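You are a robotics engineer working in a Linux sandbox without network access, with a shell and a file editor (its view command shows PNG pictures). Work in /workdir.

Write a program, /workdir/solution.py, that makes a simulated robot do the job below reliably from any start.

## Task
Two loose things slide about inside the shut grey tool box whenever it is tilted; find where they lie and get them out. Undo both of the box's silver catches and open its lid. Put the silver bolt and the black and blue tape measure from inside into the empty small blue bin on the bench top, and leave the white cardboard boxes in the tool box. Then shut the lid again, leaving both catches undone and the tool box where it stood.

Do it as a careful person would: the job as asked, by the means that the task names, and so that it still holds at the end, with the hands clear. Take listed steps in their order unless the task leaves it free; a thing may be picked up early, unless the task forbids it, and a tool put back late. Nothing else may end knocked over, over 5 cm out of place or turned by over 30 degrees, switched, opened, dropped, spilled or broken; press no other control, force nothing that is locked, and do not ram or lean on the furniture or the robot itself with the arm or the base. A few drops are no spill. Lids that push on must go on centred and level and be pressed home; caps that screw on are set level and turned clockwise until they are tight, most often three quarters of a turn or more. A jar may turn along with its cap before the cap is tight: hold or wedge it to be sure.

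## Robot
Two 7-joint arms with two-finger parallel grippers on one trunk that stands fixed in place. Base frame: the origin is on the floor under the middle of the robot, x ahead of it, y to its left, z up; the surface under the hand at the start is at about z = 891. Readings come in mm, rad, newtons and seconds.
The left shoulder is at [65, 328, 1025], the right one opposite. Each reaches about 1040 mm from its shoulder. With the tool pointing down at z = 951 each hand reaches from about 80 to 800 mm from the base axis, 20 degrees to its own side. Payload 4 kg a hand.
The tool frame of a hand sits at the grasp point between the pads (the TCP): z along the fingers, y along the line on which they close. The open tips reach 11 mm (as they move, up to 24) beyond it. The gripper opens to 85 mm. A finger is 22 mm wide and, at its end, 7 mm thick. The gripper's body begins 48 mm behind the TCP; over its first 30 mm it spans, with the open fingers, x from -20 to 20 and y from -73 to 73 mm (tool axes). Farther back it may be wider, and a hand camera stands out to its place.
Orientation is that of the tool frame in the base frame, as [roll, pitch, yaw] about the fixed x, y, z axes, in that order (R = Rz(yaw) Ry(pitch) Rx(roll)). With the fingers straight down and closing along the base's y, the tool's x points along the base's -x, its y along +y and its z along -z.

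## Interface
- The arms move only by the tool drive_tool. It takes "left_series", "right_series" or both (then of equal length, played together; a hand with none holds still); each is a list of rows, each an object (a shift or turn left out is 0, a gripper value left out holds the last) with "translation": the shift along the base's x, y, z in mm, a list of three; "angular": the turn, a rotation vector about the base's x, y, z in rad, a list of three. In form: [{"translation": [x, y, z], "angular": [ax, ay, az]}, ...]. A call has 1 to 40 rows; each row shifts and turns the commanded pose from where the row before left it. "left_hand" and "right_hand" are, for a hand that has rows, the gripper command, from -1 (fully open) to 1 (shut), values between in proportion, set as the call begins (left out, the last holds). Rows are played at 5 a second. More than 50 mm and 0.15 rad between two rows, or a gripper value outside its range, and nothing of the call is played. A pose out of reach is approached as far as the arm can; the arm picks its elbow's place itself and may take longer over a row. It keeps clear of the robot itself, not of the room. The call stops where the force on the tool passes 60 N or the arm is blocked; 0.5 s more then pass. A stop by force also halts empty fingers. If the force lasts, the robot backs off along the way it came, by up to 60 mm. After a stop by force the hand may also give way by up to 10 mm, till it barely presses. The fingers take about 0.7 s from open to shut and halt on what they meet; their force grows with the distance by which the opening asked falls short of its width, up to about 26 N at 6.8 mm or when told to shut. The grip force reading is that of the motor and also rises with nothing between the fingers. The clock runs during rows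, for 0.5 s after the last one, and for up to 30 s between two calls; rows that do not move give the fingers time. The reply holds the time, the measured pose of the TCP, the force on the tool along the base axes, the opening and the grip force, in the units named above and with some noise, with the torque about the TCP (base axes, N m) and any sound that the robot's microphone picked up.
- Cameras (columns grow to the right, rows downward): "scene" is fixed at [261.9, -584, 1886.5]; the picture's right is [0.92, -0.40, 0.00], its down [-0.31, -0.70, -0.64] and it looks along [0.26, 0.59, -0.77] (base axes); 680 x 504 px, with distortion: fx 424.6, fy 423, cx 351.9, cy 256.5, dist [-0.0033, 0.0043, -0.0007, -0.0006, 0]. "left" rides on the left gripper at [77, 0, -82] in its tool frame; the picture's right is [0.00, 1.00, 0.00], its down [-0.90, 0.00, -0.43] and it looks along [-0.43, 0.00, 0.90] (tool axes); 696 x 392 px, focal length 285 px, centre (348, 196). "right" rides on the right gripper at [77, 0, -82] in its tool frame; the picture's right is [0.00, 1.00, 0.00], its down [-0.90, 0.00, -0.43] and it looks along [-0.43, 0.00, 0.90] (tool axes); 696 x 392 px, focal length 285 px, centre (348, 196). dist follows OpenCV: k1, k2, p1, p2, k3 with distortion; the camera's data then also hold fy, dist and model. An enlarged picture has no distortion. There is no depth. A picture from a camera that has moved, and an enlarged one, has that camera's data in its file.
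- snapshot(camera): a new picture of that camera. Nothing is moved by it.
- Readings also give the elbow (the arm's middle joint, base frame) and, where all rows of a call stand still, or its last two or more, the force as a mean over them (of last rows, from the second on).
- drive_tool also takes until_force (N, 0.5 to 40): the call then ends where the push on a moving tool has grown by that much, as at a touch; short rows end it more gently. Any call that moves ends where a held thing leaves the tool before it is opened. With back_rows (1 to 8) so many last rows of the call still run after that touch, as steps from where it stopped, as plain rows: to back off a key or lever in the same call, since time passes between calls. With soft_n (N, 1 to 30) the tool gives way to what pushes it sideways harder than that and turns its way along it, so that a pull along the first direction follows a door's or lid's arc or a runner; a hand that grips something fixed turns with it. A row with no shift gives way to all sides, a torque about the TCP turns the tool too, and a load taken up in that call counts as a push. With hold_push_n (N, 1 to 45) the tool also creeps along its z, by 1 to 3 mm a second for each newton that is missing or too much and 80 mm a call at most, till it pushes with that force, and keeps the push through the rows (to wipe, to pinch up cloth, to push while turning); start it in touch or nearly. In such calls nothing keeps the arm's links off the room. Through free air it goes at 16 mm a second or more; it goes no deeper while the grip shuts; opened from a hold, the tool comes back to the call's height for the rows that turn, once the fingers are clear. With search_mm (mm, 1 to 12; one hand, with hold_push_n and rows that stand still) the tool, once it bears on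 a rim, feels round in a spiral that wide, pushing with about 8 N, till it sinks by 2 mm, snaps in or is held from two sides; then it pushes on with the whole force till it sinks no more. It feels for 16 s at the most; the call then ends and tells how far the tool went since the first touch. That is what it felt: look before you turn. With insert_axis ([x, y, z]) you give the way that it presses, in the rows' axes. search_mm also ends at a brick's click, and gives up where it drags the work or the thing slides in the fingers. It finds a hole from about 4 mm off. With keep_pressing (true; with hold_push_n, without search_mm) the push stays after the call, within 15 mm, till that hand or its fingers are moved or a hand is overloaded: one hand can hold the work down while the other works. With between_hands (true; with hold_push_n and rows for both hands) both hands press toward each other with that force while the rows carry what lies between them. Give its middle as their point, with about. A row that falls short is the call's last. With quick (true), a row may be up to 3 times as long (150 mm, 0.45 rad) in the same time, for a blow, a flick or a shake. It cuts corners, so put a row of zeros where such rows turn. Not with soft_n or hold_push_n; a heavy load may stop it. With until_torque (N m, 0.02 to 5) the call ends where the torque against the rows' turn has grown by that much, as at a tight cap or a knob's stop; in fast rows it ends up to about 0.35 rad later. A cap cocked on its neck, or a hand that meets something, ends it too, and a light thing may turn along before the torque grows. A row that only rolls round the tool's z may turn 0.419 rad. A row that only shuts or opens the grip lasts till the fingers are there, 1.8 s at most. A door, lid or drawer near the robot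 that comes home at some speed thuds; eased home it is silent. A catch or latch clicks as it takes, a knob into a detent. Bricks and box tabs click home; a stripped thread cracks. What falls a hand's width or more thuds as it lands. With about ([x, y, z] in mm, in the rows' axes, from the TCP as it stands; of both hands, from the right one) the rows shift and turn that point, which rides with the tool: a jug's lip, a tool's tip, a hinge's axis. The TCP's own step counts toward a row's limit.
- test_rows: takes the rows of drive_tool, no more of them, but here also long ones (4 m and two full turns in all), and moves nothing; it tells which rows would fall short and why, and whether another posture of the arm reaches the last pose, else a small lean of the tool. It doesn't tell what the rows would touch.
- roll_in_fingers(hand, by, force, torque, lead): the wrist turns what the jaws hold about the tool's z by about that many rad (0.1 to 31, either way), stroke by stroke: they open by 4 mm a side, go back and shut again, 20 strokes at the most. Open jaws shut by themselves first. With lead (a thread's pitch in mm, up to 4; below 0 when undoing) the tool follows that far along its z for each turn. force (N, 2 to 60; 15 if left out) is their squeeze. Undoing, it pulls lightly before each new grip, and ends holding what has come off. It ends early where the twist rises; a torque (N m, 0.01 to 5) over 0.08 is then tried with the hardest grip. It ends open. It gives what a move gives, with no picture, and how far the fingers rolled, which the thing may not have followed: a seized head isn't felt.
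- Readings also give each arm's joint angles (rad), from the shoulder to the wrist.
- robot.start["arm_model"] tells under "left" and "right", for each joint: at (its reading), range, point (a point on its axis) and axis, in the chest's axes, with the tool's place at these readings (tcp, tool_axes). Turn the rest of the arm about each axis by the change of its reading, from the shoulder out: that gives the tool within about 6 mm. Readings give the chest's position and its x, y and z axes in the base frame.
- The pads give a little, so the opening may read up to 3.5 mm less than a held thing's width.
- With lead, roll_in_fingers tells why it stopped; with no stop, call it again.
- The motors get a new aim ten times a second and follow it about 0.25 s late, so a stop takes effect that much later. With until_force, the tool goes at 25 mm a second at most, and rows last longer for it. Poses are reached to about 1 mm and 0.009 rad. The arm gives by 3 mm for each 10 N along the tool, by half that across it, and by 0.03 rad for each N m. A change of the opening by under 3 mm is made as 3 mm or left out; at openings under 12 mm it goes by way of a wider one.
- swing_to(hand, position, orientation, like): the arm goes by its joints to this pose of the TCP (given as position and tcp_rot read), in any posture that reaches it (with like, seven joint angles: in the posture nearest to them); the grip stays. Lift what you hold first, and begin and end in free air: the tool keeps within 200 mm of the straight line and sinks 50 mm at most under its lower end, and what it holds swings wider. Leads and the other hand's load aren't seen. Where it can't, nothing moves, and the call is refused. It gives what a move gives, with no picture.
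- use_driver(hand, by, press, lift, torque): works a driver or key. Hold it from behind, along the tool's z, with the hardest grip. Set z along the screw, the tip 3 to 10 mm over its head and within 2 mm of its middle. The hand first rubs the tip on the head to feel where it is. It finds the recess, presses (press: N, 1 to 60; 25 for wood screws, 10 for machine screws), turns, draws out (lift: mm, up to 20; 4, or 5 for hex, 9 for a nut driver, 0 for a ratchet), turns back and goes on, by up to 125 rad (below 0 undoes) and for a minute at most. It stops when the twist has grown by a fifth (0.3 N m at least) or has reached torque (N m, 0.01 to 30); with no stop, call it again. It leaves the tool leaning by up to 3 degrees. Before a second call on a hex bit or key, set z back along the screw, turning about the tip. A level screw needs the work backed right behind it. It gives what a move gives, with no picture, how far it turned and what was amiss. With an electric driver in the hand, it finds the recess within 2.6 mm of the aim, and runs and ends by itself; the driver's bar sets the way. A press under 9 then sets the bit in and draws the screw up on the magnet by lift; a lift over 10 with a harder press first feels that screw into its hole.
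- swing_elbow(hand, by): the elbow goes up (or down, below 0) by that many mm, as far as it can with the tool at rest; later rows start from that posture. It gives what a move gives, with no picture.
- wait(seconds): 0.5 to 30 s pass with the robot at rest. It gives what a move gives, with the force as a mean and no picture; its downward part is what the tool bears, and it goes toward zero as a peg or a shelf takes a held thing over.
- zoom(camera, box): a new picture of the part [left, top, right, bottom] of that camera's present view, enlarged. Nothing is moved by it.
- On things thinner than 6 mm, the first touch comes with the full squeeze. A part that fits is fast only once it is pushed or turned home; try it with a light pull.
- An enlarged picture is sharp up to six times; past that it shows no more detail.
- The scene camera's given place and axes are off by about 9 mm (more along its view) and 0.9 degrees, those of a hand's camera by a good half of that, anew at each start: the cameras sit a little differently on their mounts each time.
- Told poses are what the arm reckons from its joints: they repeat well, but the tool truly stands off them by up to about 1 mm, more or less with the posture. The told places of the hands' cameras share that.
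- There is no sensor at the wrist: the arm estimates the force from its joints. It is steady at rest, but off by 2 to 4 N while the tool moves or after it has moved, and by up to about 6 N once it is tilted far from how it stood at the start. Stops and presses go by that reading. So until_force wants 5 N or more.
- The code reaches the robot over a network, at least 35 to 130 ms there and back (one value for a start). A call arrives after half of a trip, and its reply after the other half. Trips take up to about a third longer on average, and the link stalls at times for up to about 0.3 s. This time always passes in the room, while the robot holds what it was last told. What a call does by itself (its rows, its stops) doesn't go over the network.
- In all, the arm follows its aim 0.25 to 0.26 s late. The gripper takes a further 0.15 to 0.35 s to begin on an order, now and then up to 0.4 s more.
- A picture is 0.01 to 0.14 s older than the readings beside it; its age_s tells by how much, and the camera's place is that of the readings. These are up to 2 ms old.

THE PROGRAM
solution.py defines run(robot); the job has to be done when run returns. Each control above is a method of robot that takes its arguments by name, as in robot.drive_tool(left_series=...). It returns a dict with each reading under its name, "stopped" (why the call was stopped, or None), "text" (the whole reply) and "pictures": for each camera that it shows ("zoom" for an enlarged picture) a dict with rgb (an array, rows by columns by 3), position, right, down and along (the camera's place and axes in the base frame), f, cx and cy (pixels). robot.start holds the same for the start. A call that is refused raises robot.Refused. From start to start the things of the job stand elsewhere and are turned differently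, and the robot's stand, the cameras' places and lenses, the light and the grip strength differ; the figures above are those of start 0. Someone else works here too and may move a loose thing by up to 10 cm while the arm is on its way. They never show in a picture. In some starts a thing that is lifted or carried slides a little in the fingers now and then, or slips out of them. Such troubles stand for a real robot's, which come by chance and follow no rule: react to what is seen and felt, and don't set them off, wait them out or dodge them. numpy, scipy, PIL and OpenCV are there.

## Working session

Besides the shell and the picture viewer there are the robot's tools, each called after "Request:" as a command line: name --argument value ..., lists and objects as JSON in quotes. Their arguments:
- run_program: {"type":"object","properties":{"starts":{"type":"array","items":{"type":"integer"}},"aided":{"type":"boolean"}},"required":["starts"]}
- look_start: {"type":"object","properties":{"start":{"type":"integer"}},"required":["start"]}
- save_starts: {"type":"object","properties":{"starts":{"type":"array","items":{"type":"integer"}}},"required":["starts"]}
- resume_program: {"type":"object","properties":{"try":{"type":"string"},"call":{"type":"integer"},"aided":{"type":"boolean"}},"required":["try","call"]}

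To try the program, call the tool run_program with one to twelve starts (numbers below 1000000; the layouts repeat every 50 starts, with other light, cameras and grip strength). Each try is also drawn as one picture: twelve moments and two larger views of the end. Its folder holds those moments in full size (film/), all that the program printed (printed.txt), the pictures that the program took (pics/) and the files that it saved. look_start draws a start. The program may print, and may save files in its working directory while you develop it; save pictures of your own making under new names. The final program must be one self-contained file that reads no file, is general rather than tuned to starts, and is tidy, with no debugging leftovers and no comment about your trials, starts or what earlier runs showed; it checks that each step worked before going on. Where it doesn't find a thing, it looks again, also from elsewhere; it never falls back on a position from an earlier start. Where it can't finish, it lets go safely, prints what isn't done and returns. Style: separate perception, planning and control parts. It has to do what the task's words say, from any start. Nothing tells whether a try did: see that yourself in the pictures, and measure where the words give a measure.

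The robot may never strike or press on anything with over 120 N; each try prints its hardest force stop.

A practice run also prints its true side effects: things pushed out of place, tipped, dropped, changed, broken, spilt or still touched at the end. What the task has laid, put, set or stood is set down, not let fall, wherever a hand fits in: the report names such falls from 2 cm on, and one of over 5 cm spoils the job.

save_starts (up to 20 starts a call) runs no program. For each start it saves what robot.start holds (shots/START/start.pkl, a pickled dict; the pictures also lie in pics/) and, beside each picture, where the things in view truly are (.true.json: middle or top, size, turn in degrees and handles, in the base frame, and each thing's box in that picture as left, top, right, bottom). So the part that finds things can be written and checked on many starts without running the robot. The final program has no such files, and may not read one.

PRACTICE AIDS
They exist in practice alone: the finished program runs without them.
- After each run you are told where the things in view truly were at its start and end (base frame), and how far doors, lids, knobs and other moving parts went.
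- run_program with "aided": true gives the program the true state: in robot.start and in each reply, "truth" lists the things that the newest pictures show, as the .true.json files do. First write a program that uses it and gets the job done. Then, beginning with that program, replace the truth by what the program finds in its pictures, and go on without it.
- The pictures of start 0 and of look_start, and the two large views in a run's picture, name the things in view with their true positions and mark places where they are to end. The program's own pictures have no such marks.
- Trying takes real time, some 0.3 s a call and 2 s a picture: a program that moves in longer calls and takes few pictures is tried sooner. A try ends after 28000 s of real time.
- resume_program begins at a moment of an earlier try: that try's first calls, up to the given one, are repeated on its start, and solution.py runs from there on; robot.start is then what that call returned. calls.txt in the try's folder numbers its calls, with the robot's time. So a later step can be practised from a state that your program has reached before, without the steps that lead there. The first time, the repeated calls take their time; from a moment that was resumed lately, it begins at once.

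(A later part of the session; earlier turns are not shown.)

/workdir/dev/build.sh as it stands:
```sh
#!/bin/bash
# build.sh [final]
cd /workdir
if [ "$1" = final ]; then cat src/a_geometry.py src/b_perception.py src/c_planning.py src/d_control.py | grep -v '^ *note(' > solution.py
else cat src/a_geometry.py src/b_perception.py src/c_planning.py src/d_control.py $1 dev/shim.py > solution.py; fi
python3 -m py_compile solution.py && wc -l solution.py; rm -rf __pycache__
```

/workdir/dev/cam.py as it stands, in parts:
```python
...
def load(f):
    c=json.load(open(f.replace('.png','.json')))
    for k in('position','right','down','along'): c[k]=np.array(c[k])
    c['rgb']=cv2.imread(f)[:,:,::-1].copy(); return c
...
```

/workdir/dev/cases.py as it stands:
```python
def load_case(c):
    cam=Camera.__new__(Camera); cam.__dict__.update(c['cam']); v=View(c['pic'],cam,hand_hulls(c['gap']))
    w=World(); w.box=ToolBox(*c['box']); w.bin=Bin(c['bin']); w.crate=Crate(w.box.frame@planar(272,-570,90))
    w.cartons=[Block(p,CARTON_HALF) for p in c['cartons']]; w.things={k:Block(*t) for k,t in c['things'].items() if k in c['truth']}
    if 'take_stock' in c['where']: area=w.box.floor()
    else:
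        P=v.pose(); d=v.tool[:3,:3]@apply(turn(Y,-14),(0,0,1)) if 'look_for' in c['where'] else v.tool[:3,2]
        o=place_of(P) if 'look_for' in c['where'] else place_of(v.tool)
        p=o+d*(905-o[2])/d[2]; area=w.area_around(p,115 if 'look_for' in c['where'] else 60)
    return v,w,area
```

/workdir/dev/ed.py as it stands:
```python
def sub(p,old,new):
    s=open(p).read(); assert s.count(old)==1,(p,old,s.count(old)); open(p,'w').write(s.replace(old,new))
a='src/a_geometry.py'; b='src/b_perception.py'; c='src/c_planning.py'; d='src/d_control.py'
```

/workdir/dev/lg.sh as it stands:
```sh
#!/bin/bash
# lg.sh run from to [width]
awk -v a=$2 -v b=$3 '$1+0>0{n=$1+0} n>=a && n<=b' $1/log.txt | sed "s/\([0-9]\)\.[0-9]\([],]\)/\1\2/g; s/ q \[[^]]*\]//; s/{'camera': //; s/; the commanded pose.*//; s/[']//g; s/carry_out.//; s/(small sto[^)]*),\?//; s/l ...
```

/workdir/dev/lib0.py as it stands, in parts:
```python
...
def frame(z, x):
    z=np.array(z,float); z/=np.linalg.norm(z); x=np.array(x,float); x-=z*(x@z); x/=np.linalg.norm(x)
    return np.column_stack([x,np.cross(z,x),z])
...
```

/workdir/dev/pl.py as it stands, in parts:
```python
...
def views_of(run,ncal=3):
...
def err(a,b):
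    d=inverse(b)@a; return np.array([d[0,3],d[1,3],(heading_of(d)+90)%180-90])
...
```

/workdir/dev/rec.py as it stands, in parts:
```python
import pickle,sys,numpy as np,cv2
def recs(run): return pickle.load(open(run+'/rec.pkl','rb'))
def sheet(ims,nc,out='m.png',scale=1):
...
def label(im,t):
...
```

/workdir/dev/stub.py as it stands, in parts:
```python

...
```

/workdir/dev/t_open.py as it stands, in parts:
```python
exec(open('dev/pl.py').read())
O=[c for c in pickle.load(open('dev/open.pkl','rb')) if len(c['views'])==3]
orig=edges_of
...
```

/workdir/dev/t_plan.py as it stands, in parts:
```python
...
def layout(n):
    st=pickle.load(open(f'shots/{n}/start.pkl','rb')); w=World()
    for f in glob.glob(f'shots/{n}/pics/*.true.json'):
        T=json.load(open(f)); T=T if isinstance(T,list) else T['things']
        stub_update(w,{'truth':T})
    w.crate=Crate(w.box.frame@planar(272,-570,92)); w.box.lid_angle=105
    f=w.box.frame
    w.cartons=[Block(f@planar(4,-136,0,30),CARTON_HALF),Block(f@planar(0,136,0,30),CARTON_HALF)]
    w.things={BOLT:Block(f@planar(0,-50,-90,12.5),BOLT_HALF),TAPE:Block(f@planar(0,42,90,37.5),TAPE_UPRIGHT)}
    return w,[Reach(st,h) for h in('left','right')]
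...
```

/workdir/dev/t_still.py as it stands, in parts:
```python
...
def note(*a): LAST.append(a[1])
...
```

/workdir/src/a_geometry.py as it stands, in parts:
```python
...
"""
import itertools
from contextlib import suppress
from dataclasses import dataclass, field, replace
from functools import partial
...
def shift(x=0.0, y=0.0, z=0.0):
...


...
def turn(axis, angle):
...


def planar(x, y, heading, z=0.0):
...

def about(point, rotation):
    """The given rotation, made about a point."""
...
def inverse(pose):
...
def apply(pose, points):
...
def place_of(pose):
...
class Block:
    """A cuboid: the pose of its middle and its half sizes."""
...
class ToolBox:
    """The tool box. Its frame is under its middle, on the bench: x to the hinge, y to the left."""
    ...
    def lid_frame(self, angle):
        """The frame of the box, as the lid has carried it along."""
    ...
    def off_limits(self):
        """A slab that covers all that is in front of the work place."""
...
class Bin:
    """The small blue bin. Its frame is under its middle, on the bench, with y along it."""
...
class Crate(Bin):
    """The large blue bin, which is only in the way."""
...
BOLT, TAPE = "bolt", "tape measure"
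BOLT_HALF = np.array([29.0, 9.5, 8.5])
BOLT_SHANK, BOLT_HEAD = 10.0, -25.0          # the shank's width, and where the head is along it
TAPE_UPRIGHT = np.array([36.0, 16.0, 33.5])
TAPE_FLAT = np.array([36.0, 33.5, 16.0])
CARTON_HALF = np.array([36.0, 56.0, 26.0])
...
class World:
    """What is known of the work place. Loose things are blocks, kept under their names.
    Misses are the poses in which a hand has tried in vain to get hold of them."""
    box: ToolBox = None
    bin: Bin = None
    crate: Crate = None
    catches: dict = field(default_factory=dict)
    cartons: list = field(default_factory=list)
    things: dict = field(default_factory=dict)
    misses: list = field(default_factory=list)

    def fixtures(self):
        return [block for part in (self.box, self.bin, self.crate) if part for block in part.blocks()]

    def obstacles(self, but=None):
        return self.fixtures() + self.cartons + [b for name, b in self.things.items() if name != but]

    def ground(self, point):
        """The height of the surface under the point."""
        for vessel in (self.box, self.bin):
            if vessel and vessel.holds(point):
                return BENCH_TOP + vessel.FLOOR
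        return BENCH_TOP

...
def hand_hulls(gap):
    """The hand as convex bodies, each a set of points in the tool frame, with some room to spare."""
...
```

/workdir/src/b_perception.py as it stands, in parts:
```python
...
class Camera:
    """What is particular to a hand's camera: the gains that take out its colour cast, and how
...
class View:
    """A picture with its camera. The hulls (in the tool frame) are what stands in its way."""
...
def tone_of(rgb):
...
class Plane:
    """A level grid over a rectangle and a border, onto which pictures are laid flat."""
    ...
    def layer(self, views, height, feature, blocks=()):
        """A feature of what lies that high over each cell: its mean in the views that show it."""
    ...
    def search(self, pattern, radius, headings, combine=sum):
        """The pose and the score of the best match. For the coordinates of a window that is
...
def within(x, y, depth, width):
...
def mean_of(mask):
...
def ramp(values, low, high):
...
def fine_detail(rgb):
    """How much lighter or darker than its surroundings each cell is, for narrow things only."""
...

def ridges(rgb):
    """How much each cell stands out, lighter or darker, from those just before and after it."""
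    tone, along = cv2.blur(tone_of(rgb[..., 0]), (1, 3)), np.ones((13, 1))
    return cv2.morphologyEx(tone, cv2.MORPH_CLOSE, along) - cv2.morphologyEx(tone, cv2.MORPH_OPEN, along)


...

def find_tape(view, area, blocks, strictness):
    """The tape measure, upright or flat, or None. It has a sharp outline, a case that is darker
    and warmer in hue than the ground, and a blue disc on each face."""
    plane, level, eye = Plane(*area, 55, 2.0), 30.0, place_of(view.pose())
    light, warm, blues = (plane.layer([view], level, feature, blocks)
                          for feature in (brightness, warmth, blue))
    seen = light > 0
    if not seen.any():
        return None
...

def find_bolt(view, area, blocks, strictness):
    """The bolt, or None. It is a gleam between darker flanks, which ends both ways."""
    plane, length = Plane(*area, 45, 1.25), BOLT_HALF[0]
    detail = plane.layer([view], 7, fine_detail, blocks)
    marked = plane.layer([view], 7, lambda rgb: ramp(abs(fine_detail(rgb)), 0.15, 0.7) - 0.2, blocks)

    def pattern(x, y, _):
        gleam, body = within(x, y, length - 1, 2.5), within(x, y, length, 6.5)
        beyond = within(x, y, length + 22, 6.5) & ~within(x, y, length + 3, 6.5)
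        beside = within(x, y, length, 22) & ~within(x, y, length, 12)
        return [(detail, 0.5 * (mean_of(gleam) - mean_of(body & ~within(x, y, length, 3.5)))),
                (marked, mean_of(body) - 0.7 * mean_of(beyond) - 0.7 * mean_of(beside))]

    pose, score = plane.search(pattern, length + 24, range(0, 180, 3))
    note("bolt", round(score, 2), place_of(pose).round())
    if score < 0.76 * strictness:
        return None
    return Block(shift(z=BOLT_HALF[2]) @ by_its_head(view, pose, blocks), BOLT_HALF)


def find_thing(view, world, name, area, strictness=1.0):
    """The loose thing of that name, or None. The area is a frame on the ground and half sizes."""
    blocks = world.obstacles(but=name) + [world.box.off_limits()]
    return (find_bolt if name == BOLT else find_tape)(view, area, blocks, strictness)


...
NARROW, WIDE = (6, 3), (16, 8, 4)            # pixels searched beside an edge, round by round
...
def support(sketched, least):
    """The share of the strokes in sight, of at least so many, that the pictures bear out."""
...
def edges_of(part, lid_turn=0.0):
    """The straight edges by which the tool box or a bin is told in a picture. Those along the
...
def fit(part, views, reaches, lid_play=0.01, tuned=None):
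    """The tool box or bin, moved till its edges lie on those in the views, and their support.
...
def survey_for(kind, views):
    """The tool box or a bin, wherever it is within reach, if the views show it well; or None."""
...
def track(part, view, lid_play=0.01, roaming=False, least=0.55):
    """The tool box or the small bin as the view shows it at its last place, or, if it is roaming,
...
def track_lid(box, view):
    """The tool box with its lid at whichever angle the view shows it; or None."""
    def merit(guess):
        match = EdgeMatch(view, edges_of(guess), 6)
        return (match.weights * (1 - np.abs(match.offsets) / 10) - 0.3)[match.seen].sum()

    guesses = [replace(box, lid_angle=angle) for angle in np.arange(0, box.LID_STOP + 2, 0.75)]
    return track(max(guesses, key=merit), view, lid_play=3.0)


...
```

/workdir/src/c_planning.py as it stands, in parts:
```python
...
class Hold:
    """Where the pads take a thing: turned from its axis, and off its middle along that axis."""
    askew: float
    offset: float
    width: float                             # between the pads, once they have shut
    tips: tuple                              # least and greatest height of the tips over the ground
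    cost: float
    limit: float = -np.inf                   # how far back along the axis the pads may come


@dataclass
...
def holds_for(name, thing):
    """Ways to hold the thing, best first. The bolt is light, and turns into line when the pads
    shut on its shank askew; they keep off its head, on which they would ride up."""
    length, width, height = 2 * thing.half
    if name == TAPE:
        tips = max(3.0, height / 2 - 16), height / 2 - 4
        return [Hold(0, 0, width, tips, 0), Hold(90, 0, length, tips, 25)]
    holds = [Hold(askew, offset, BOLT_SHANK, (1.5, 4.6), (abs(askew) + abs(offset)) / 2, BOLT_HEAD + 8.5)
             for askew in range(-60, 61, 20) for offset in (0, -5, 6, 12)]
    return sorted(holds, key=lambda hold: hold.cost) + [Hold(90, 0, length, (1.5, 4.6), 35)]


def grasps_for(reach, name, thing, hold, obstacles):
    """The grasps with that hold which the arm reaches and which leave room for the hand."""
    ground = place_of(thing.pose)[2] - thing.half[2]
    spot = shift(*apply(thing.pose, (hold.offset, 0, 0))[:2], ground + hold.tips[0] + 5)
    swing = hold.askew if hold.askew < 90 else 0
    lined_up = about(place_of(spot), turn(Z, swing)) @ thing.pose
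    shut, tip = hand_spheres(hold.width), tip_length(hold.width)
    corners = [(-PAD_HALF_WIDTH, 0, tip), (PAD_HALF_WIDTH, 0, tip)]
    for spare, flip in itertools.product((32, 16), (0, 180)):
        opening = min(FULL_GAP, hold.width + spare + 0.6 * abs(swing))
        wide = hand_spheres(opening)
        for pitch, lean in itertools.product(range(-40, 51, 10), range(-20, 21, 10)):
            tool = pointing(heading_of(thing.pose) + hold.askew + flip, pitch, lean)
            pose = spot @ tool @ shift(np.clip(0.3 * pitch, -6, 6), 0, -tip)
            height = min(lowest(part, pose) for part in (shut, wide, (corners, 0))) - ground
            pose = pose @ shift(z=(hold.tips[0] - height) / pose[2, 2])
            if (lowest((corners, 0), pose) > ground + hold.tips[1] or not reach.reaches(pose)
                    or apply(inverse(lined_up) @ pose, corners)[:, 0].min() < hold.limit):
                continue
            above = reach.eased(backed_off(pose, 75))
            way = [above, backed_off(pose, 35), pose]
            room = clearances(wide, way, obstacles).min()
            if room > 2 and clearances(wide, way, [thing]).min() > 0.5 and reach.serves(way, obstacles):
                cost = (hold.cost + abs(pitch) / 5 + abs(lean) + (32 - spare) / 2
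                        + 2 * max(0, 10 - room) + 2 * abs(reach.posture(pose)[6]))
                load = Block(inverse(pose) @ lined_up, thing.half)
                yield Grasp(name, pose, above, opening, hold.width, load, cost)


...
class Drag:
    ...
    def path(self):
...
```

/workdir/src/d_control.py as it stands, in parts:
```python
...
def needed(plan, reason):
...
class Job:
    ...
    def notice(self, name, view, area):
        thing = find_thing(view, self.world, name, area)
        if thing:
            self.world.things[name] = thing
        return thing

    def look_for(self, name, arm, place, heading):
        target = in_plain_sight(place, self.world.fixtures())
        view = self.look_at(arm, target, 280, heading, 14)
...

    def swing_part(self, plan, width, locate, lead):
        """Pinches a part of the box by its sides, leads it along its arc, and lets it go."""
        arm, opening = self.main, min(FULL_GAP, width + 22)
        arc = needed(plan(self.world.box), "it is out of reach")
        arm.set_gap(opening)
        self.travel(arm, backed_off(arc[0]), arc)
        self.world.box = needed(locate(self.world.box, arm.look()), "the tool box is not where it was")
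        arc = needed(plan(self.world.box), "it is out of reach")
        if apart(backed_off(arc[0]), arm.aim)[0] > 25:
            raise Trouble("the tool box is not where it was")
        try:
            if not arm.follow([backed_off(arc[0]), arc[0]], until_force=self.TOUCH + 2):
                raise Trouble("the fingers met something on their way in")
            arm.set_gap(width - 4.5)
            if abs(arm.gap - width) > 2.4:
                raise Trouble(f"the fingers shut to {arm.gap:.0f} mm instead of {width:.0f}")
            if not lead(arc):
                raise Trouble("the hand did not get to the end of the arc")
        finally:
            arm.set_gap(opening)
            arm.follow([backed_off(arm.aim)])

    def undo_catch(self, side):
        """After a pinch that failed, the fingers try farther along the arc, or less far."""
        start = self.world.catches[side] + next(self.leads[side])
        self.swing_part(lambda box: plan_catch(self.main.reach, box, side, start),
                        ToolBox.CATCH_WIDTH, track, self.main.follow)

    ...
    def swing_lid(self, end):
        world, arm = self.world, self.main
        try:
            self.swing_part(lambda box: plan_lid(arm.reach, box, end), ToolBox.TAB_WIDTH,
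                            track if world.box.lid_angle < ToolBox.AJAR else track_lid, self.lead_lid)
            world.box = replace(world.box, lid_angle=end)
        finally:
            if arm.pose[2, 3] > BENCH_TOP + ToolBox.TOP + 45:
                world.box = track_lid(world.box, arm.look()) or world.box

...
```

View /workdir/m.png

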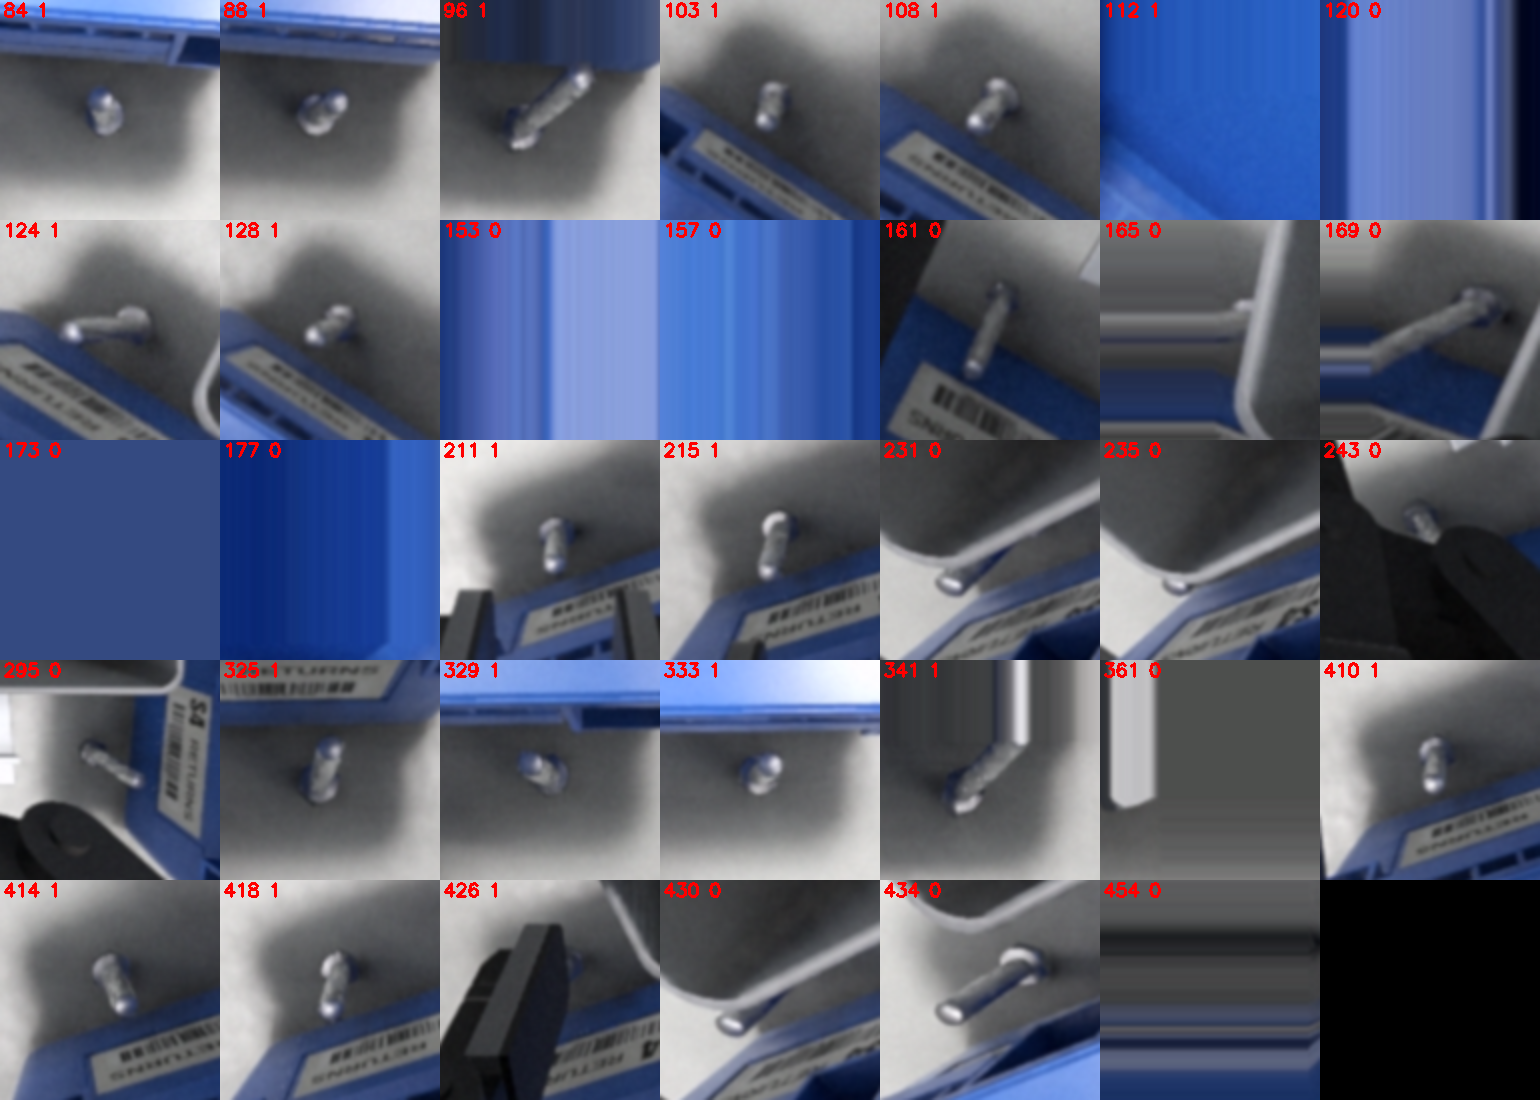

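```bash
cd /workdir && export OMP_NUM_THREADS=1 OPENBLAS_NUM_THREADS=1 && cat > dev/st_det.py <<'EOF'
def marks(rgb):
    return ramp(np.abs(fine_detail(rgb)), 0.15, 0.7)

def search_standing_bolt(view, plane, blocks):
    head, shank = (plane.layer([view], height, marks, blocks) for height in (5, 35))
    tip = plane.layer([view], 56, lambda rgb: tone_of(rgb[..., 0]), blocks)
    tip = ramp(cv2.morphologyEx(tip, cv2.MORPH_TOPHAT, np.ones((9, 9))), 0.1, 0.7)
    def pattern(x, y, _):
        r = np.hypot(x, y)
        around = mean_of((r > 14) & (r < 28))
        return [(head, mean_of(r < 9) - around), (shank, mean_of(r < 5) - around),
                (tip, mean_of(r < 2.5) - 1.5 * mean_of((r > 5.5) & (r < 12)))]
    return plane.search(pattern, 30, [0], jointly)
EOF
cat > dev/t_st.py <<'EOF'
exec(open('dev/pl.py').read()); exec(open('dev/cases.py').read()); cv2.setNumThreads(1)
if os.path.exists('dev/st_det.py'): exec(open('dev/st_det.py').read())
def one(c):
    v,w,area=load_case(c); t=c['truth'].get(BOLT); blocks=w.obstacles(but=BOLT)+[w.box.off_limits()]
    p=np.array(t['centre']) if t else place_of(c['things'][BOLT][0]) if BOLT in c['things'] else np.zeros(3)
    plane=Plane(*area,45,1.25); key=c['run'][:3]+':'+c['run'][9:]+':'+str(c['n']); out=[]
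    pose,s=search_standing_bolt(v,plane,blocks); e=np.linalg.norm(pose[:2,3]-p[:2])
    inside=t and within(*apply(inverse(area[0]),p)[:2],area[1],area[2])
    if inside and 60<t['tilt']<120 and np.ptp(t['foot_top_z'])>45: out.append(('P',round(s,2),key,round(e,1)))
    elif e<45: out.append(('L',round(s,2),key,round(e,1)))
    if e<45:
        plane.allowed&=np.linalg.norm(plane.points[...,:2]-p[:2],axis=2)>50
        pose,s=search_standing_bolt(v,plane,blocks)
    if pose is not None: out.append(('N',round(s,2),key+':%d:%d'%tuple(pose[:2,3]),''))
    return out
import multiprocessing as mp
C=sum([pickle.load(open(f,'rb')) for f in sys.argv[1].split(',')],[])
with mp.Pool(2) as Pl: R=sum(Pl.map(one,C,4),[])
for kind,k in (('P',60),('L',8),('N',16)):
    S=sorted([r[1:] for r in R if r[0]==kind],reverse=True)
    print(kind,len(S),'; '.join(' '.join(map(str,r)) for r in S[:k]))
EOF
time python3 dev/t_st.py dev/set23.pkl,dev/set22.pkl,dev/set19.pkl; cat dev/show_case.py
```

```text
P 18 0.84 023:547:84 1.0; 0.84 023:547:103 1.5; 0.82 023:547:128 0.7; 0.8 023:547:410 2.3; 0.8 023:547:333 1.2; 0.8 023:547:108 1.2; 0.79 023:547:329 0.9; 0.79 023:547:211 1.5; 0.78 023:547:414 2.4; 0.77 023:547:325 0.9; 0.73 023:547:96 3.8; 0.72 023:547:215 2.0; 0.71 023:547:418 3.4; 0.69 023:547:88 0.3; 0.6 023:547:124 3.4; 0.47 023:547:341 13.1; 0.44 023:547:426 91.3; 0.26 023:547:112 139.4
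L 234 0.86 022:417:61 27.5; 0.86 022:415:78 28.5; 0.86 021:221:79 25.0; 0.85 023:528:68 20.7; 0.85 022:400:61 25.0; 0.85 021:304:66 25.0; 0.84 023:548:68 21.3; 0.84 023:545:68 22.3
N 467 0.65 023:547:203:624:232 ; 0.58 023:510:110:623:131 ; 0.53 023:547:255:692:14 ; 0.53 021:307:115:531:137 ; 0.52 023:547:215:512:13 ; 0.52 022:411:87:571:274 ; 0.5 021:304:86:508:11 ; 0.49 023:506:120:557:-8 ; 0.49 022:422:60:556:44 ; 0.49 022:417:61:457:43 ; 0.49 019:337:88:458:-11 ; 0.48 023:547:454:665:27 ; 0.48 023:541:92:507:37 ; 0.48 022:415:81:669:178 ; 0.48 022:414:60:507:87 ; 0.48 022:400:128:557:0 
exec(open('dev/pl.py').read()); exec(open('dev/cases.py').read())
C={(c['run'].split('start')[0][:3]+':'+c['run'].split('start')[1]+':'+str(c['n'])):c for c in pickle.load(open(sys.argv[1],'rb'))}
ims=[]
for key in sys.argv[3:]:
    c=C[':'.join(key.split(':')[:3])]; v,w,area=load_case(c); name=TAPE if sys.argv[2]=='tape' else BOLT
    p=np.array(c['truth'][name]['centre']) if key.count(':')==2 else np.array([*map(float,key.split(':')[3:]),900])
    P=Plane(*w.area_around(p,90),0,0.75); pts=P.points+(30 if name==TAPE else 7)*Z
    im=sample(v.rgb,v.project(pts)).clip(0,255); im=(255*(im/255)**.7)
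    seen=P.layer([v],30 if name==TAPE else 7,lambda rgb:1+0*rgb[...,0],w.obstacles(but=name))>0
    im[cv2.morphologyEx(seen.astype(np.uint8),cv2.MORPH_GRADIENT,np.ones((2,2)))>0]=(255,255,0)
    ims.append(label(im.astype(np.uint8),key[1:12]))
sheet(ims,5)
real	0m44.164s
user	1m23.437s
sys	0m2.437s
```

```bash
cd /workdir && export OMP_NUM_THREADS=1 OPENBLAS_NUM_THREADS=1 && cp -r src old/src_024 && rm dev/st_det.py && python3 - <<'EOF'
exec(open('dev/ed.py').read())
sub(a,'''BOLT_HALF = np.array([29.0, 9.5, 8.5])
''','''BOLT_HALF = np.array([29.0, 9.5, 8.5])
BOLT_UPRIGHT = np.array([8.5, 8.5, 29.0])
''')
sub(a,'''    Misses are the poses in which a hand has tried in vain to get hold of them."""''','''    Misses are the poses in which a hand has tried in vain to get hold of them, and the looks
    that did not show them are counted."""''')
sub(a,'''    misses: list = field(default_factory=list)
''','''    misses: list = field(default_factory=list)
    vain_looks: Counter = field(default_factory=Counter)
''')
sub(a,'''import itertools
''','''import itertools
from collections import Counter
''')
sub(b,'''def ridges(rgb):''','''def marks(rgb):
    return ramp(np.abs(fine_detail(rgb)), 0.15, 0.7)


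def gleams(rgb):
    """How much lighter each cell is than those around it."""
    return ramp(cv2.morphologyEx(tone_of(rgb[..., 0]), cv2.MORPH_TOPHAT, np.ones((9, 9))), 0.1, 0.7)


def ridges(rgb):''')
sub(b,'''lambda rgb: ramp(abs(fine_detail(rgb)), 0.15, 0.7) - 0.2''','''lambda rgb: marks(rgb) - 0.2''')
sub(b,'''def find_bolt(view, area, blocks, strictness):
    """The bolt, or None. It is''','''def find_lying_bolt(view, area, blocks, strictness=1.0):
    """The bolt on its side, or None. It is''')
sub(b,'def find_tape(view, area, blocks, strictness):','def find_tape(view, area, blocks, strictness=1.0):')
s=open(b).read()
i=s.index('def find_thing('); j=s.index('# =====',i)
s=s[:i]+'''def find_upright_bolt(view, area, blocks, strictness=1.0):
    """The bolt on its head, or None. It is a lone mark at each height, with a gleam on top."""
    plane = Plane(*area, 45, 1.25)
    head, shank = (plane.layer([view], height, marks, blocks) for height in (5, 35))
    tip = plane.layer([view], 56, gleams, blocks)

    def pattern(x, y, _):
        def spot(radius, inner, outer, weight=1.0):
            r = np.hypot(x, y)
            return mean_of(r < radius) - weight * mean_of((r > inner) & (r < outer))

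        return [(head, spot(9, 14, 28)), (shank, spot(5, 14, 28)), (tip, spot(2.5, 5.5, 12, 1.5))]

    pose, score = plane.search(pattern, 30, [0], jointly)
    note("upright", round(score, 2), place_of(pose).round())
    return Block(shift(z=BOLT_UPRIGHT[2]) @ pose, BOLT_UPRIGHT) if score > 0.68 * strictness else None


def find_thing(view, world, name, area):
    """The loose thing of that name, or None. The area is a frame on the ground and half sizes.
    The head of a half hidden bolt passes for an upright one, so that comes after many looks."""
    blocks = world.screens(name)
    if name == TAPE:
        return find_tape(view, area, blocks)
    bolt = find_lying_bolt(view, area, blocks)
    return bolt if bolt or world.vain_looks[name] < 7 else find_upright_bolt(view, area, blocks)


def is_still_there(view, world, name):
    """Whether the view shows a good part of the thing so near its last place that the same grasp
    will do."""
    before = world.things[name]
    find_bolt = find_upright_bolt if before.half is BOLT_UPRIGHT else find_lying_bolt
    area = before.pose @ shift(z=-before.half[2]), 20, 40
    found = (find_bolt if name == BOLT else find_tape)(view, area, world.screens(name), strictness=0.7)
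    return found and abs(place_of(inverse(before.pose) @ found.pose)[1]) < 7


'''+s[j:]
open(b,'w').write(s)
sub(a,'''    def ground(self, point):''','''    def screens(self, name):
        """The blocks behind which the thing of that name is not looked for."""
        return self.obstacles(but=name) + [self.box.off_limits()]

    def ground(self, point):''')
sub(d,'''        if thing:
            self.world.things[name] = thing
        return thing
''','''        if thing:
            self.world.things[name] = thing
        else:
            self.world.vain_looks[name] += 1
        return thing
''')
sub(c,'''    limit: float = -np.inf                   # how far back along the axis the pads may come
''','''    limit: float = -np.inf                   # how far back along the axis the pads may come
    swing: float = 0.0                       # how far the thing turns as they shut
''')
sub(c,'''    holds = [Hold(askew, offset, BOLT_SHANK, (1.5, 4.6), (abs(askew) + abs(offset)) / 2, BOLT_HEAD + 8.5)
''','''    if thing.half is BOLT_UPRIGHT:
        return [Hold(askew, 0, BOLT_SHANK, (height - 26, height - 20), 0) for askew in range(0, 180, 30)]
    holds = [Hold(askew, offset, BOLT_SHANK, (1.5, 4.6), (abs(askew) + abs(offset)) / 2,
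                  limit=BOLT_HEAD + 8.5, swing=askew)
''')
sub(c,'''    swing = hold.askew if hold.askew < 90 else 0
    lined_up = about(place_of(spot), turn(Z, swing)) @ thing.pose
''','''    lined_up = about(place_of(spot), turn(Z, hold.swing)) @ thing.pose
''')
sub(c,'0.6 * abs(swing))','0.6 * abs(hold.swing))')
EOF
sed -i 's/BOLT_HALF/BOLT_LYING/g' src/*.py dev/*.py; dev/build.sh; cat dev/t_drop.py; sed -n '1,/def desc/p' dev/t_plan.py
```

```text
1934 solution.py
__name__='x'
exec(open('dev/t_plan.py').read())
__name__='__main__'
def trial(seed):
    rng=np.random.default_rng(seed); n=int(rng.integers(50)); w,R=layout(n); kind=seed%3; zone=(seed//3)%2
    name=BOLT if kind==0 else TAPE; half=(BOLT_LYING,TAPE_UPRIGHT,TAPE_FLAT)[kind]
    if name==TAPE: w.things[BOLT]=Block(w.bin.frame@planar(0,rng.choice([-45,45]),90,12.5),BOLT_LYING)
    while True:
        x,y=(rng.uniform(-100,100),rng.uniform(-190,190)) if zone==0 else (rng.uniform(-290,60),rng.uniform(-480,-20))
        p=apply(w.box.frame,(x,y,0))
        if w.box.holds(p)!=(zone==0) or w.bin.holds(p): continue
        h=rng.uniform(0,180); blk=Block(planar(*p[:2],heading_of(w.box.frame)+h,w.ground(p)+half[2]),half)
        pts=apply(blk.pose,np.array(list(itertools.product((-1,-.5,0,.5,1),(-1,0,1),(-1,0,1))))*half)
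        if min(b.distance(pts).min() for b in w.obstacles(but=name))>0 and all(w.box.holds(q)==(zone==0) for q in pts): break
    w.things[name]=blk; t=time.time(); out,ok,_=chain(w,R,name)
    return seed,n,kind,zone,round(x),round(y),round(h),ok,out,round(time.time()-t)
from multiprocessing import Pool
cv2.setNumThreads(1)
with Pool(2) as p: res=p.map(trial,range(int(sys.argv[1])),4)
for kind in range(3):
    for zone in range(2):
        r=[q for q in res if q[2]==kind and q[3]==zone]
        print(('bolt','upright','flat')[kind],('box','bench')[zone],sum(q[7] for q in r),'/',len(r),'drags',sum('drag' in str(q[8]) for q in r),'stuck',sum('STUCK' in str(q[8]) for q in r),'tmax',max(q[9] for q in r))
        for q in r:
            if not q[7]: print('    ',q[0],'L',q[1],q[4:7],q[8])
exec(open('dev/pl.py').read())
import json
def layout(n):
    st=pickle.load(open(f'shots/{n}/start.pkl','rb')); w=World()
    for f in glob.glob(f'shots/{n}/pics/*.true.json'):
        T=json.load(open(f)); T=T if isinstance(T,list) else T['things']
        stub_update(w,{'truth':T})
    w.crate=Crate(w.box.frame@planar(272,-570,92)); w.box.lid_angle=105
    f=w.box.frame
    w.cartons=[Block(f@planar(4,-136,0,30),CARTON_HALF),Block(f@planar(0,136,0,30),CARTON_HALF)]
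    w.things={BOLT:Block(f@planar(0,-50,-90,12.5),BOLT_LYING),TAPE:Block(f@planar(0,42,90,37.5),TAPE_UPRIGHT)}
    return w,[Reach(st,h) for h in('left','right')]
def desc(w,R,t):
```

```bash
cd /workdir && export OMP_NUM_THREADS=1 OPENBLAS_NUM_THREADS=1 && cat > dev/mk_res.py <<'EOF'
# mk_res.py RUN firststep name x y -> dev/x_res.py (resume in mid job, lid open)
exec(open('dev/pl.py').read())
V,cams=views_of(sys.argv[1])
sv={h:[v for v in V if 'survey' in v.where and v.cam==h][1:] for h in cams}
box,bn,cr=(survey_for(k,sv['left'][:-1]+sv['right']) for k in (ToolBox,Bin,Crate))
box,_=fit(box,sv['left'],NARROW,tuned=cams['left']); fit(bn,sv['right'],NARROW,tuned=cams['right'])
open('dev/x_res.py','w').write(f'''

# ---------------- development only: resumes in mid job ----------------
from numpy import array, float32
_init=Job.__init__; _steps=Job.steps
def _resumed(self, robot):
    robot.start=dict(robot.start); robot.start["pictures"]={{h:robot.snapshot(camera=h)["pictures"][h] for h in ("left","right")}}
    _init(self, robot); w=self.world
    for arm,(e,g) in zip(self.arms,{[(c.error.tolist(),c.gains.tolist()) for c in cams.values()]}): arm.camera.error=array(e); arm.camera.gains=float32(g)
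    w.box=self.box_at_first=ToolBox(array({box.frame.tolist()}),105.0); w.bin=Bin(array({bn.frame.tolist()})); w.crate=Crate(array({cr.frame.tolist()}))
    w.cartons=[Block(w.box.frame@planar(4,-136,0,30),CARTON_HALF),Block(w.box.frame@planar(0,136,0,30),CARTON_HALF)]
    w.things[BOLT]=Block(planar({sys.argv[3]},{sys.argv[4]},0,900),BOLT_LYING)
Job.__init__=_resumed; Job.steps=lambda self:_steps(self)[{sys.argv[2]}:]
''')
EOF
python3 dev/mk_res.py runs/023_start547 4 425 16 && dev/build.sh dev/x_res.py
```

```text
1947 solution.py
```

Request:
resume_program --try "023_start547" --call 80 --aided true

```text
start 547: the program ran to its end; ended at 378 s after 114 calls; force stops 0; side effects: none; picture: runs/026_start547/film.png
truly, at the start (base frame, mm): left tool box catch middle [484.0, 310.0, 1009.0], turned to 0.0 degrees (shut 0.0, open 80.0); right tool box catch middle [484.0, 90.0, 1009.0], turned to 0.0 degrees (shut 0.0, open 80.0); tool box lid middle [598.0, 200.0, 1057.0], turned to -0.0 degrees (shut 0.0, open 105.0); small storage bin middle [434.0, -171.0, 966.0], turned 175.0 degrees; tool box middle [603.0, 200.0, 954.0], turned -90.0 degrees
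truly, at the end (base frame, mm): left tool box catch middle [469.0, 310.0, 979.0], turned to 80.0 degrees (shut 0.0, open 80.0); right tool box catch middle [469.0, 90.0, 979.0], turned to 80.0 degrees (shut 0.0, open 80.0); tool box lid middle [598.0, 200.0, 1057.0], turned to -0.0 degrees (shut 0.0, open 105.0); small storage bin middle [434.0, -171.0, 966.0], turned 175.0 degrees; tape measure middle [431.0, -189.0, 928.0], turned -75.0 degrees
truly, parts that move: left tool box catch turns from 0 (shut) to 80 (open) degrees: 0 at the start, 0 to 80 on the way, 80 at the end; right tool box catch turns from 0 (shut) to 80 (open) degrees: 0 at the start, 0 to 80 on the way, 80 at the end; tool box lid turns from 0 (shut) to 105 (open) degrees: -0 at the start, -0 to 105 on the way, -0 at the end
While trying to put the bolt into the bin: the bolt is not where it was.
All steps are done. The tool box stands 1 mm and 0 degrees from where it stood.
```

```bash
cd /workdir && dev/lg.sh runs/026_start547 0 200 150 | grep -v "TRAVEL\|^catch" | cut -c1-150
```

```text
1  left} [ (tape meas, [599, 242, 928], -90, 1)]
2  right} [ (tape meas, [599, 242, 928], -90, 1)]
6 is_in_bin/find/look_for/PIC left} [(bolt, [426, -17, 919], 177, 94),  (tape meas, [599, 242, 928], -90, 1)]
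bolt 0.5 [415.  -5. 891.]
10 is_in_bin/find/look_for/PIC left} [(bolt, [426, -17, 919], 177, 94),  (tape meas, [599, 242, 928], -90, 1)]
bolt 0.44 [416.  -8. 891.]
14 is_in_bin/find/look_for/PIC left} [(bolt, [426, -17, 919], 177, 94), ]
bolt 0.45 [413. -19. 891.]
18 is_in_bin/find/look_for/PIC left} [(bolt, [426, -17, 919], 177, 94),  (tape meas, [599, 242, 928], -90, 1)]
bolt 0.78 [421. -20. 895.]
19 move/look_for/activate/unwind/follow l t 188.6 [195, 619, 1354] F [2, 0, -2] gap 26.1 0.0 
20 move/look_for/activate/unwind/swing l t 189.8 [195, 620, 1354] F [1, -0, -1] gap 26.1 0.0 
21 move/look_for/travel/swing r t 195.2 [302, -121, 1355] F [1, -3, -0] gap 85.1 0.0 
25 move/look_for/PIC right} [(bolt, [426, -17, 919], 177, 94),  (tape meas, [599, 242, 928], -90, 1)]
bolt 0.58 [415.  -7. 891.]
26 is_in_bin/find/look_for/PIC right} [(bolt, [426, -17, 919], 177, 94),  (tape meas, [599, 242, 928], -90, 1)]
bolt 0.59 [416.  -7. 891.]
30 is_in_bin/find/look_for/PIC right} [(bolt, [426, -17, 919], 177, 94),  (tape meas, [599, 242, 928], -90, 1)]
bolt 0.72 [436. -27. 891.]
34 is_in_bin/find/look_for/PIC right} [(bolt, [426, -17, 919], 177, 94),  (tape meas, [599, 242, 928], -90, 1)]
bolt 0.49 [ 405. -162.  895.]
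38 is_in_bin/find/look_for/PIC right} [(bolt, [426, -17, 919], 177, 94),  (tape meas, [599, 242, 928], -90, 1)]
bolt 0.58 [430. -31. 891.]
upright 0.84 [425. -16. 891.]
39 move/look_for/activate/unwind/follow r t 229.4 [197, -620, 1354] F [0, 0, -1] gap 85.1 0.1 
40 move/look_for/activate/unwind/swing r t 232.6 [195, -620, 1354] F [-0, 1, 0] gap 85.1 0.0 
41 move/look_for/travel/swing l t 237.4 [334, 165, 1354] F [1, -0, -1] gap 26.1 0.0 
45 move/look_for/PIC left} [(bolt, [426, -17, 919], 177, 94),  (tape meas, [599, 242, 928], -90, 1)]
bolt 0.55 [438. -27. 891.]
upright 0.77 [428. -15. 891.]
46 move/pick_up/set_gap l t 247.8 [430, 108, 1101] F [0, -0, -0] gap 41.9 0.0 
50 move/pick_up/PIC left} [(bolt, [426, -17, 919], 177, 94),  (tape meas, [599, 242, 928], -90, 1)]
upright 0.62 [426. -12. 891.]
51 move/pick_up/follow l t 259.4 [418, -6, 953] F [1, -0, -0] gap 41.9 0.1 
52 move/pick_up/set_gap l t 260.9 [418, -6, 953] F [1, -1, -0] gap 9.6 22.7 
53 move/pick_up/follow l t 262.5 [395, 31, 1014] F [1, 0, -2] gap 9.6 22.8 
56 move/set_down/PIC left} [(bolt, [446, -97, 1091], -52, 105),  (tape meas, [599, 242, 928], -90, 1)]
track Bin 0.99 [ 434.4 -170] -5.1 0
57 move/set_down/follow l t 276.8 [443, -104, 958] F [1, 0, 5] gap 9.6 23.1 
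58 move/set_down/release/set_gap l t 278.4 [443, -104, 958] F [2, 0, 0] gap 26.4 0.0 
61 move/inspect_bin/PIC left} [(bolt, [459, -102, 901], -29, 120),  (tape meas, [599, 242, 928], -90, 1)]
track Bin 0.99 [ 434.7 -171] -5.0 0
65 is_in_bin/find/look_for/PIC left} [(bolt, [459, -102, 901], -29, 120),  (tape meas, [599, 242, 928], -90, 1)]
bolt 1.31 [ 460. -102.  895.]
68 is_in_bin/find/take_stock/inspect_box/PIC left} [(bolt, [459, -102, 901], -29, 120),  (tape meas, [599, 242, 928], -90, 1)]
track ToolBox 0.99 [600.8 201] 0.1 105.0
tape 0.78 [601. 244. 895.]
tape 0.39 [607. 240. 895.]
72 move/look_for/PIC left} [(bolt, [459, -102, 901], -29, 120),  (tape meas, [599, 242, 928], -90, 1)]
tape 0.82 [601. 246. 895.]
tape 0.42 [601. 242. 895.]
73 move/pick_up/set_gap l t 302.9 [599, 299, 1110] F [1, -0, 1] gap 64.4 0.1 
77 move/pick_up/PIC left} [(bolt, [459, -102, 901], -29, 120),  (tape meas, [599, 242, 928], -90, 1)]
tape 0.7 [600. 243. 895.]
tape 0.45 [604. 249. 895.]
78 move/pick_up/follow l t 314.1 [599, 246, 935] F [1, -1, -0] gap 64.4 0.0 
79 move/pick_up/set_gap l t 315.4 [599, 246, 936] F [2, 0, -0] gap 32.0 22.7 
80 move/pick_up/follow l t 319.6 [409, 245, 1144] F [0, -1, -3] gap 32.0 22.1 
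84 move/set_down/PIC left} [(bolt, [459, -102, 901], -29, 120),  (tape meas, [432, -191, 1095], -76, 6)]
track Bin 0.99 [ 435.  -170] -5.4 0
85 move/set_down/follow l t 333.9 [432, -185, 936] F [0, -0, -2] gap 32.0 23.1 ["stopped in row 8 (left hand): the force on the tool changed by as muc
86 move/set_down/release/set_gap l t 335.1 [432, -185, 936] F [0, -0, -0] gap 48.8 0.1 
89 move/inspect_bin/PIC left} [(bolt, [459, -102, 901], -29, 120),  (tape meas, [431, -189, 928], -75, 1)]
track Bin 0.99 [ 435.8 -170] -4.9 0
93 is_in_bin/find/look_for/PIC left} [(bolt, [459, -102, 901], -29, 120),  (tape meas, [431, -189, 928], -75, 1)]
tape 0.89 [ 432. -187.  895.]
tape 0.59 [ 450. -185.  895.]
96 is_shut/inspect_box/PIC left} [(bolt, [459, -102, 901], -29, 120),  (tape meas, [431, -189, 928], -75, 1)]
track ToolBox 0.99 [600.9 201. ] 0.1 105.1
97 swing_lid/swing_part/set_gap l t 348.9 [526, 200, 1197] F [1, -0, -0] gap 85.1 0.2 
100 swing_lid/swing_part/PIC left} [(bolt, [459, -102, 901], -29, 120),  (tape meas, [431, -189, 928], -75, 1)]
track ToolBox 0.96 [603.5 201] 0.0 103.8
101 swing_lid/swing_part/follow l t 355.0 [764, 200, 1241] F [2, 0, -1] gap 85.1 0.0 
102 swing_lid/swing_part/set_gap l t 356.6 [764, 201, 1242] F [1, 2, -0] gap 70.0 13.7 
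103 swing_lid/swing_part/lead_lid/follow l t 358.5 [741, 201, 1247] F [4, 2, -0] gap 70.0 13.6 
104 swing_lid/swing_part/lead_lid/follow l t 365.2 [481, 200, 1067] F [4, -2, -3] gap 70.0 13.7 
105 swing_lid/swing_part/lead_lid/follow l t 369.6 [477, 200, 1035] F [2, -0, 3] gap 70.0 13.7 
106 swing_lid/swing_part/set_gap l t 371.8 [477, 200, 1035] F [1, 0, -1] gap 84.8 0.0 
107 swing_lid/swing_part/follow l t 373.0 [449, 200, 1067] F [0, -0, -1] gap 84.8 0.0 
110 is_shut/inspect_box/PIC left} [(bolt, [459, -102, 901], -29, 120),  (tape meas, [431, -189, 928], -75, 1)]
track ToolBox 0.95 [600.1 200] 0.1 0.2
111 is_undone/inspect_box/PIC left} [(bolt, [459, -102, 901], -29, 120),  (tape meas, [431, -189, 928], -75, 1)]
track ToolBox 0.95 [600.1 200] 0.1 0.3
 1.  1.  1.  0.9 0]
112 is_undone/inspect_box/PIC left} [(bolt, [459, -102, 901], -29, 120),  (tape meas, [431, -189, 928], -75, 1)]
track ToolBox 0.96 [600.1 200] 0.0 0.2
 0.9 0.9 0.9 0.9 0]
```

```bash
cd /workdir && export OMP_NUM_THREADS=1 OPENBLAS_NUM_THREADS=1 && cat > dev/t_open3.py <<'EOF'
exec(open('dev/pl.py').read())
O=[c for c in pickle.load(open('dev/open.pkl','rb')) if len(c['views'])==3]
for play in (0.01,0.1,0.2,0.4,1):
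    E=[]
    for c in O:
        cam=Camera.__new__(Camera); cam.__dict__.update(c['cam']); V=[View(p,cam,hand_hulls(g)) for p,g in c['views']]
        ref=ToolBox(c['shut'],105.0); b=track_lid(ref,V[0]); row=[]
        for _ in range(3): b=track(b,V[1],1.0)
        row+=[err(b.frame,ref.frame)[0],b.lid_angle-105]
        b=track(b,V[2],play); row+=[err(b.frame,ref.frame)[0],b.lid_angle-105,support([(V[2],edges_of(b))],15),*(apply(inverse(ref.lid_frame(105))@b.lid_frame(b.lid_angle),b.TAB_GRIP)-b.TAB_GRIP)]
        E.append(row)
    print(play,np.mean(E,0),np.std(E,0),np.min(E,0)[[2,4]],np.max(E,0)[2])
EOF
python3 dev/t_open3.py
```

```text
0.01 [ 0.59 -0.44  0.59 -0.44  0.95 -0.2  -0.25 -1.16] [0.61 0.22 0.83 0.22 0.03 0.23 0.85 0.51] [-1.61  0.89] 2.7114812693861268
0.1 [ 0.59 -0.44  0.6  -0.44  0.95 -0.21 -0.25 -1.17] [0.61 0.22 0.83 0.22 0.03 0.24 0.85 0.51] [-1.62  0.87] 2.7244736414911586
0.2 [ 0.59 -0.44  0.63 -0.45  0.95 -0.22 -0.25 -1.18] [0.61 0.22 0.84 0.22 0.03 0.24 0.84 0.51] [-1.65  0.89] 2.771000425757734
0.4 [ 0.59 -0.44  0.72 -0.48  0.95 -0.24 -0.23 -1.21] [0.61 0.22 0.87 0.23 0.03 0.25 0.84 0.5 ] [-1.76  0.87] 2.8635795252889693
1 [ 0.59 -0.44  0.82 -0.52  0.96 -0.27 -0.19 -1.24] [0.61 0.22 1.05 0.29 0.02 0.3  0.83 0.52] [-2.82  0.89] 2.972490335722341
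```

```bash
cd /workdir && export OMP_NUM_THREADS=1 OPENBLAS_NUM_THREADS=1 && python3 - <<'EOF'
exec(open('dev/ed.py').read())
sub(b,'''    """The tool box with its lid at whichever angle the view shows it; or None."""''','''    """The tool box with its lid at whichever angle the view shows it; or None. A lid that has
    tipped over backward rests at its stop."""''')
sub(b,'''    guesses = [replace(box, lid_angle=angle) for angle in np.arange(0, box.LID_STOP + 2, 0.75)]
    return track(max(guesses, key=merit), view, lid_play=3.0)
''','''    best = max((replace(box, lid_angle=angle) for angle in np.arange(0, box.LID_STOP + 2, 0.75)), key=merit)
    if best.lid_angle > box.LID_OPEN:
        return track(replace(box, lid_angle=box.LID_STOP), view)
    return track(best, view, lid_play=3.0)
''')
sub(d,'def swing_part(self, plan, width, locate, lead):','def swing_part(self, plan, width, lead):')
sub(d,'needed(locate(self.world.box','needed(track(self.world.box')
sub(d,'ToolBox.CATCH_WIDTH, track, self.main.follow)','ToolBox.CATCH_WIDTH, self.main.follow)')
sub(d,'''ToolBox.TAB_WIDTH,
                            track if world.box.lid_angle < ToolBox.AJAR else track_lid, self.lead_lid)''','''ToolBox.TAB_WIDTH, self.lead_lid)''')
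EOF
sed -i 's/for play in .*/for play in (0.01,):/; s/range(3): b=/range(8): b=/' dev/t_open3.py; python3 dev/t_open3.py; dev/build.sh
```

```text
0.01 [ 0.59  0.13 -0.79  0.13  0.91  0.22  0.2  -0.26] [0.6  0.2  0.77 0.2  0.06 0.21 1.17 0.78] [-2.59  0.8 ] 0.6204464652170145
1936 solution.py
```

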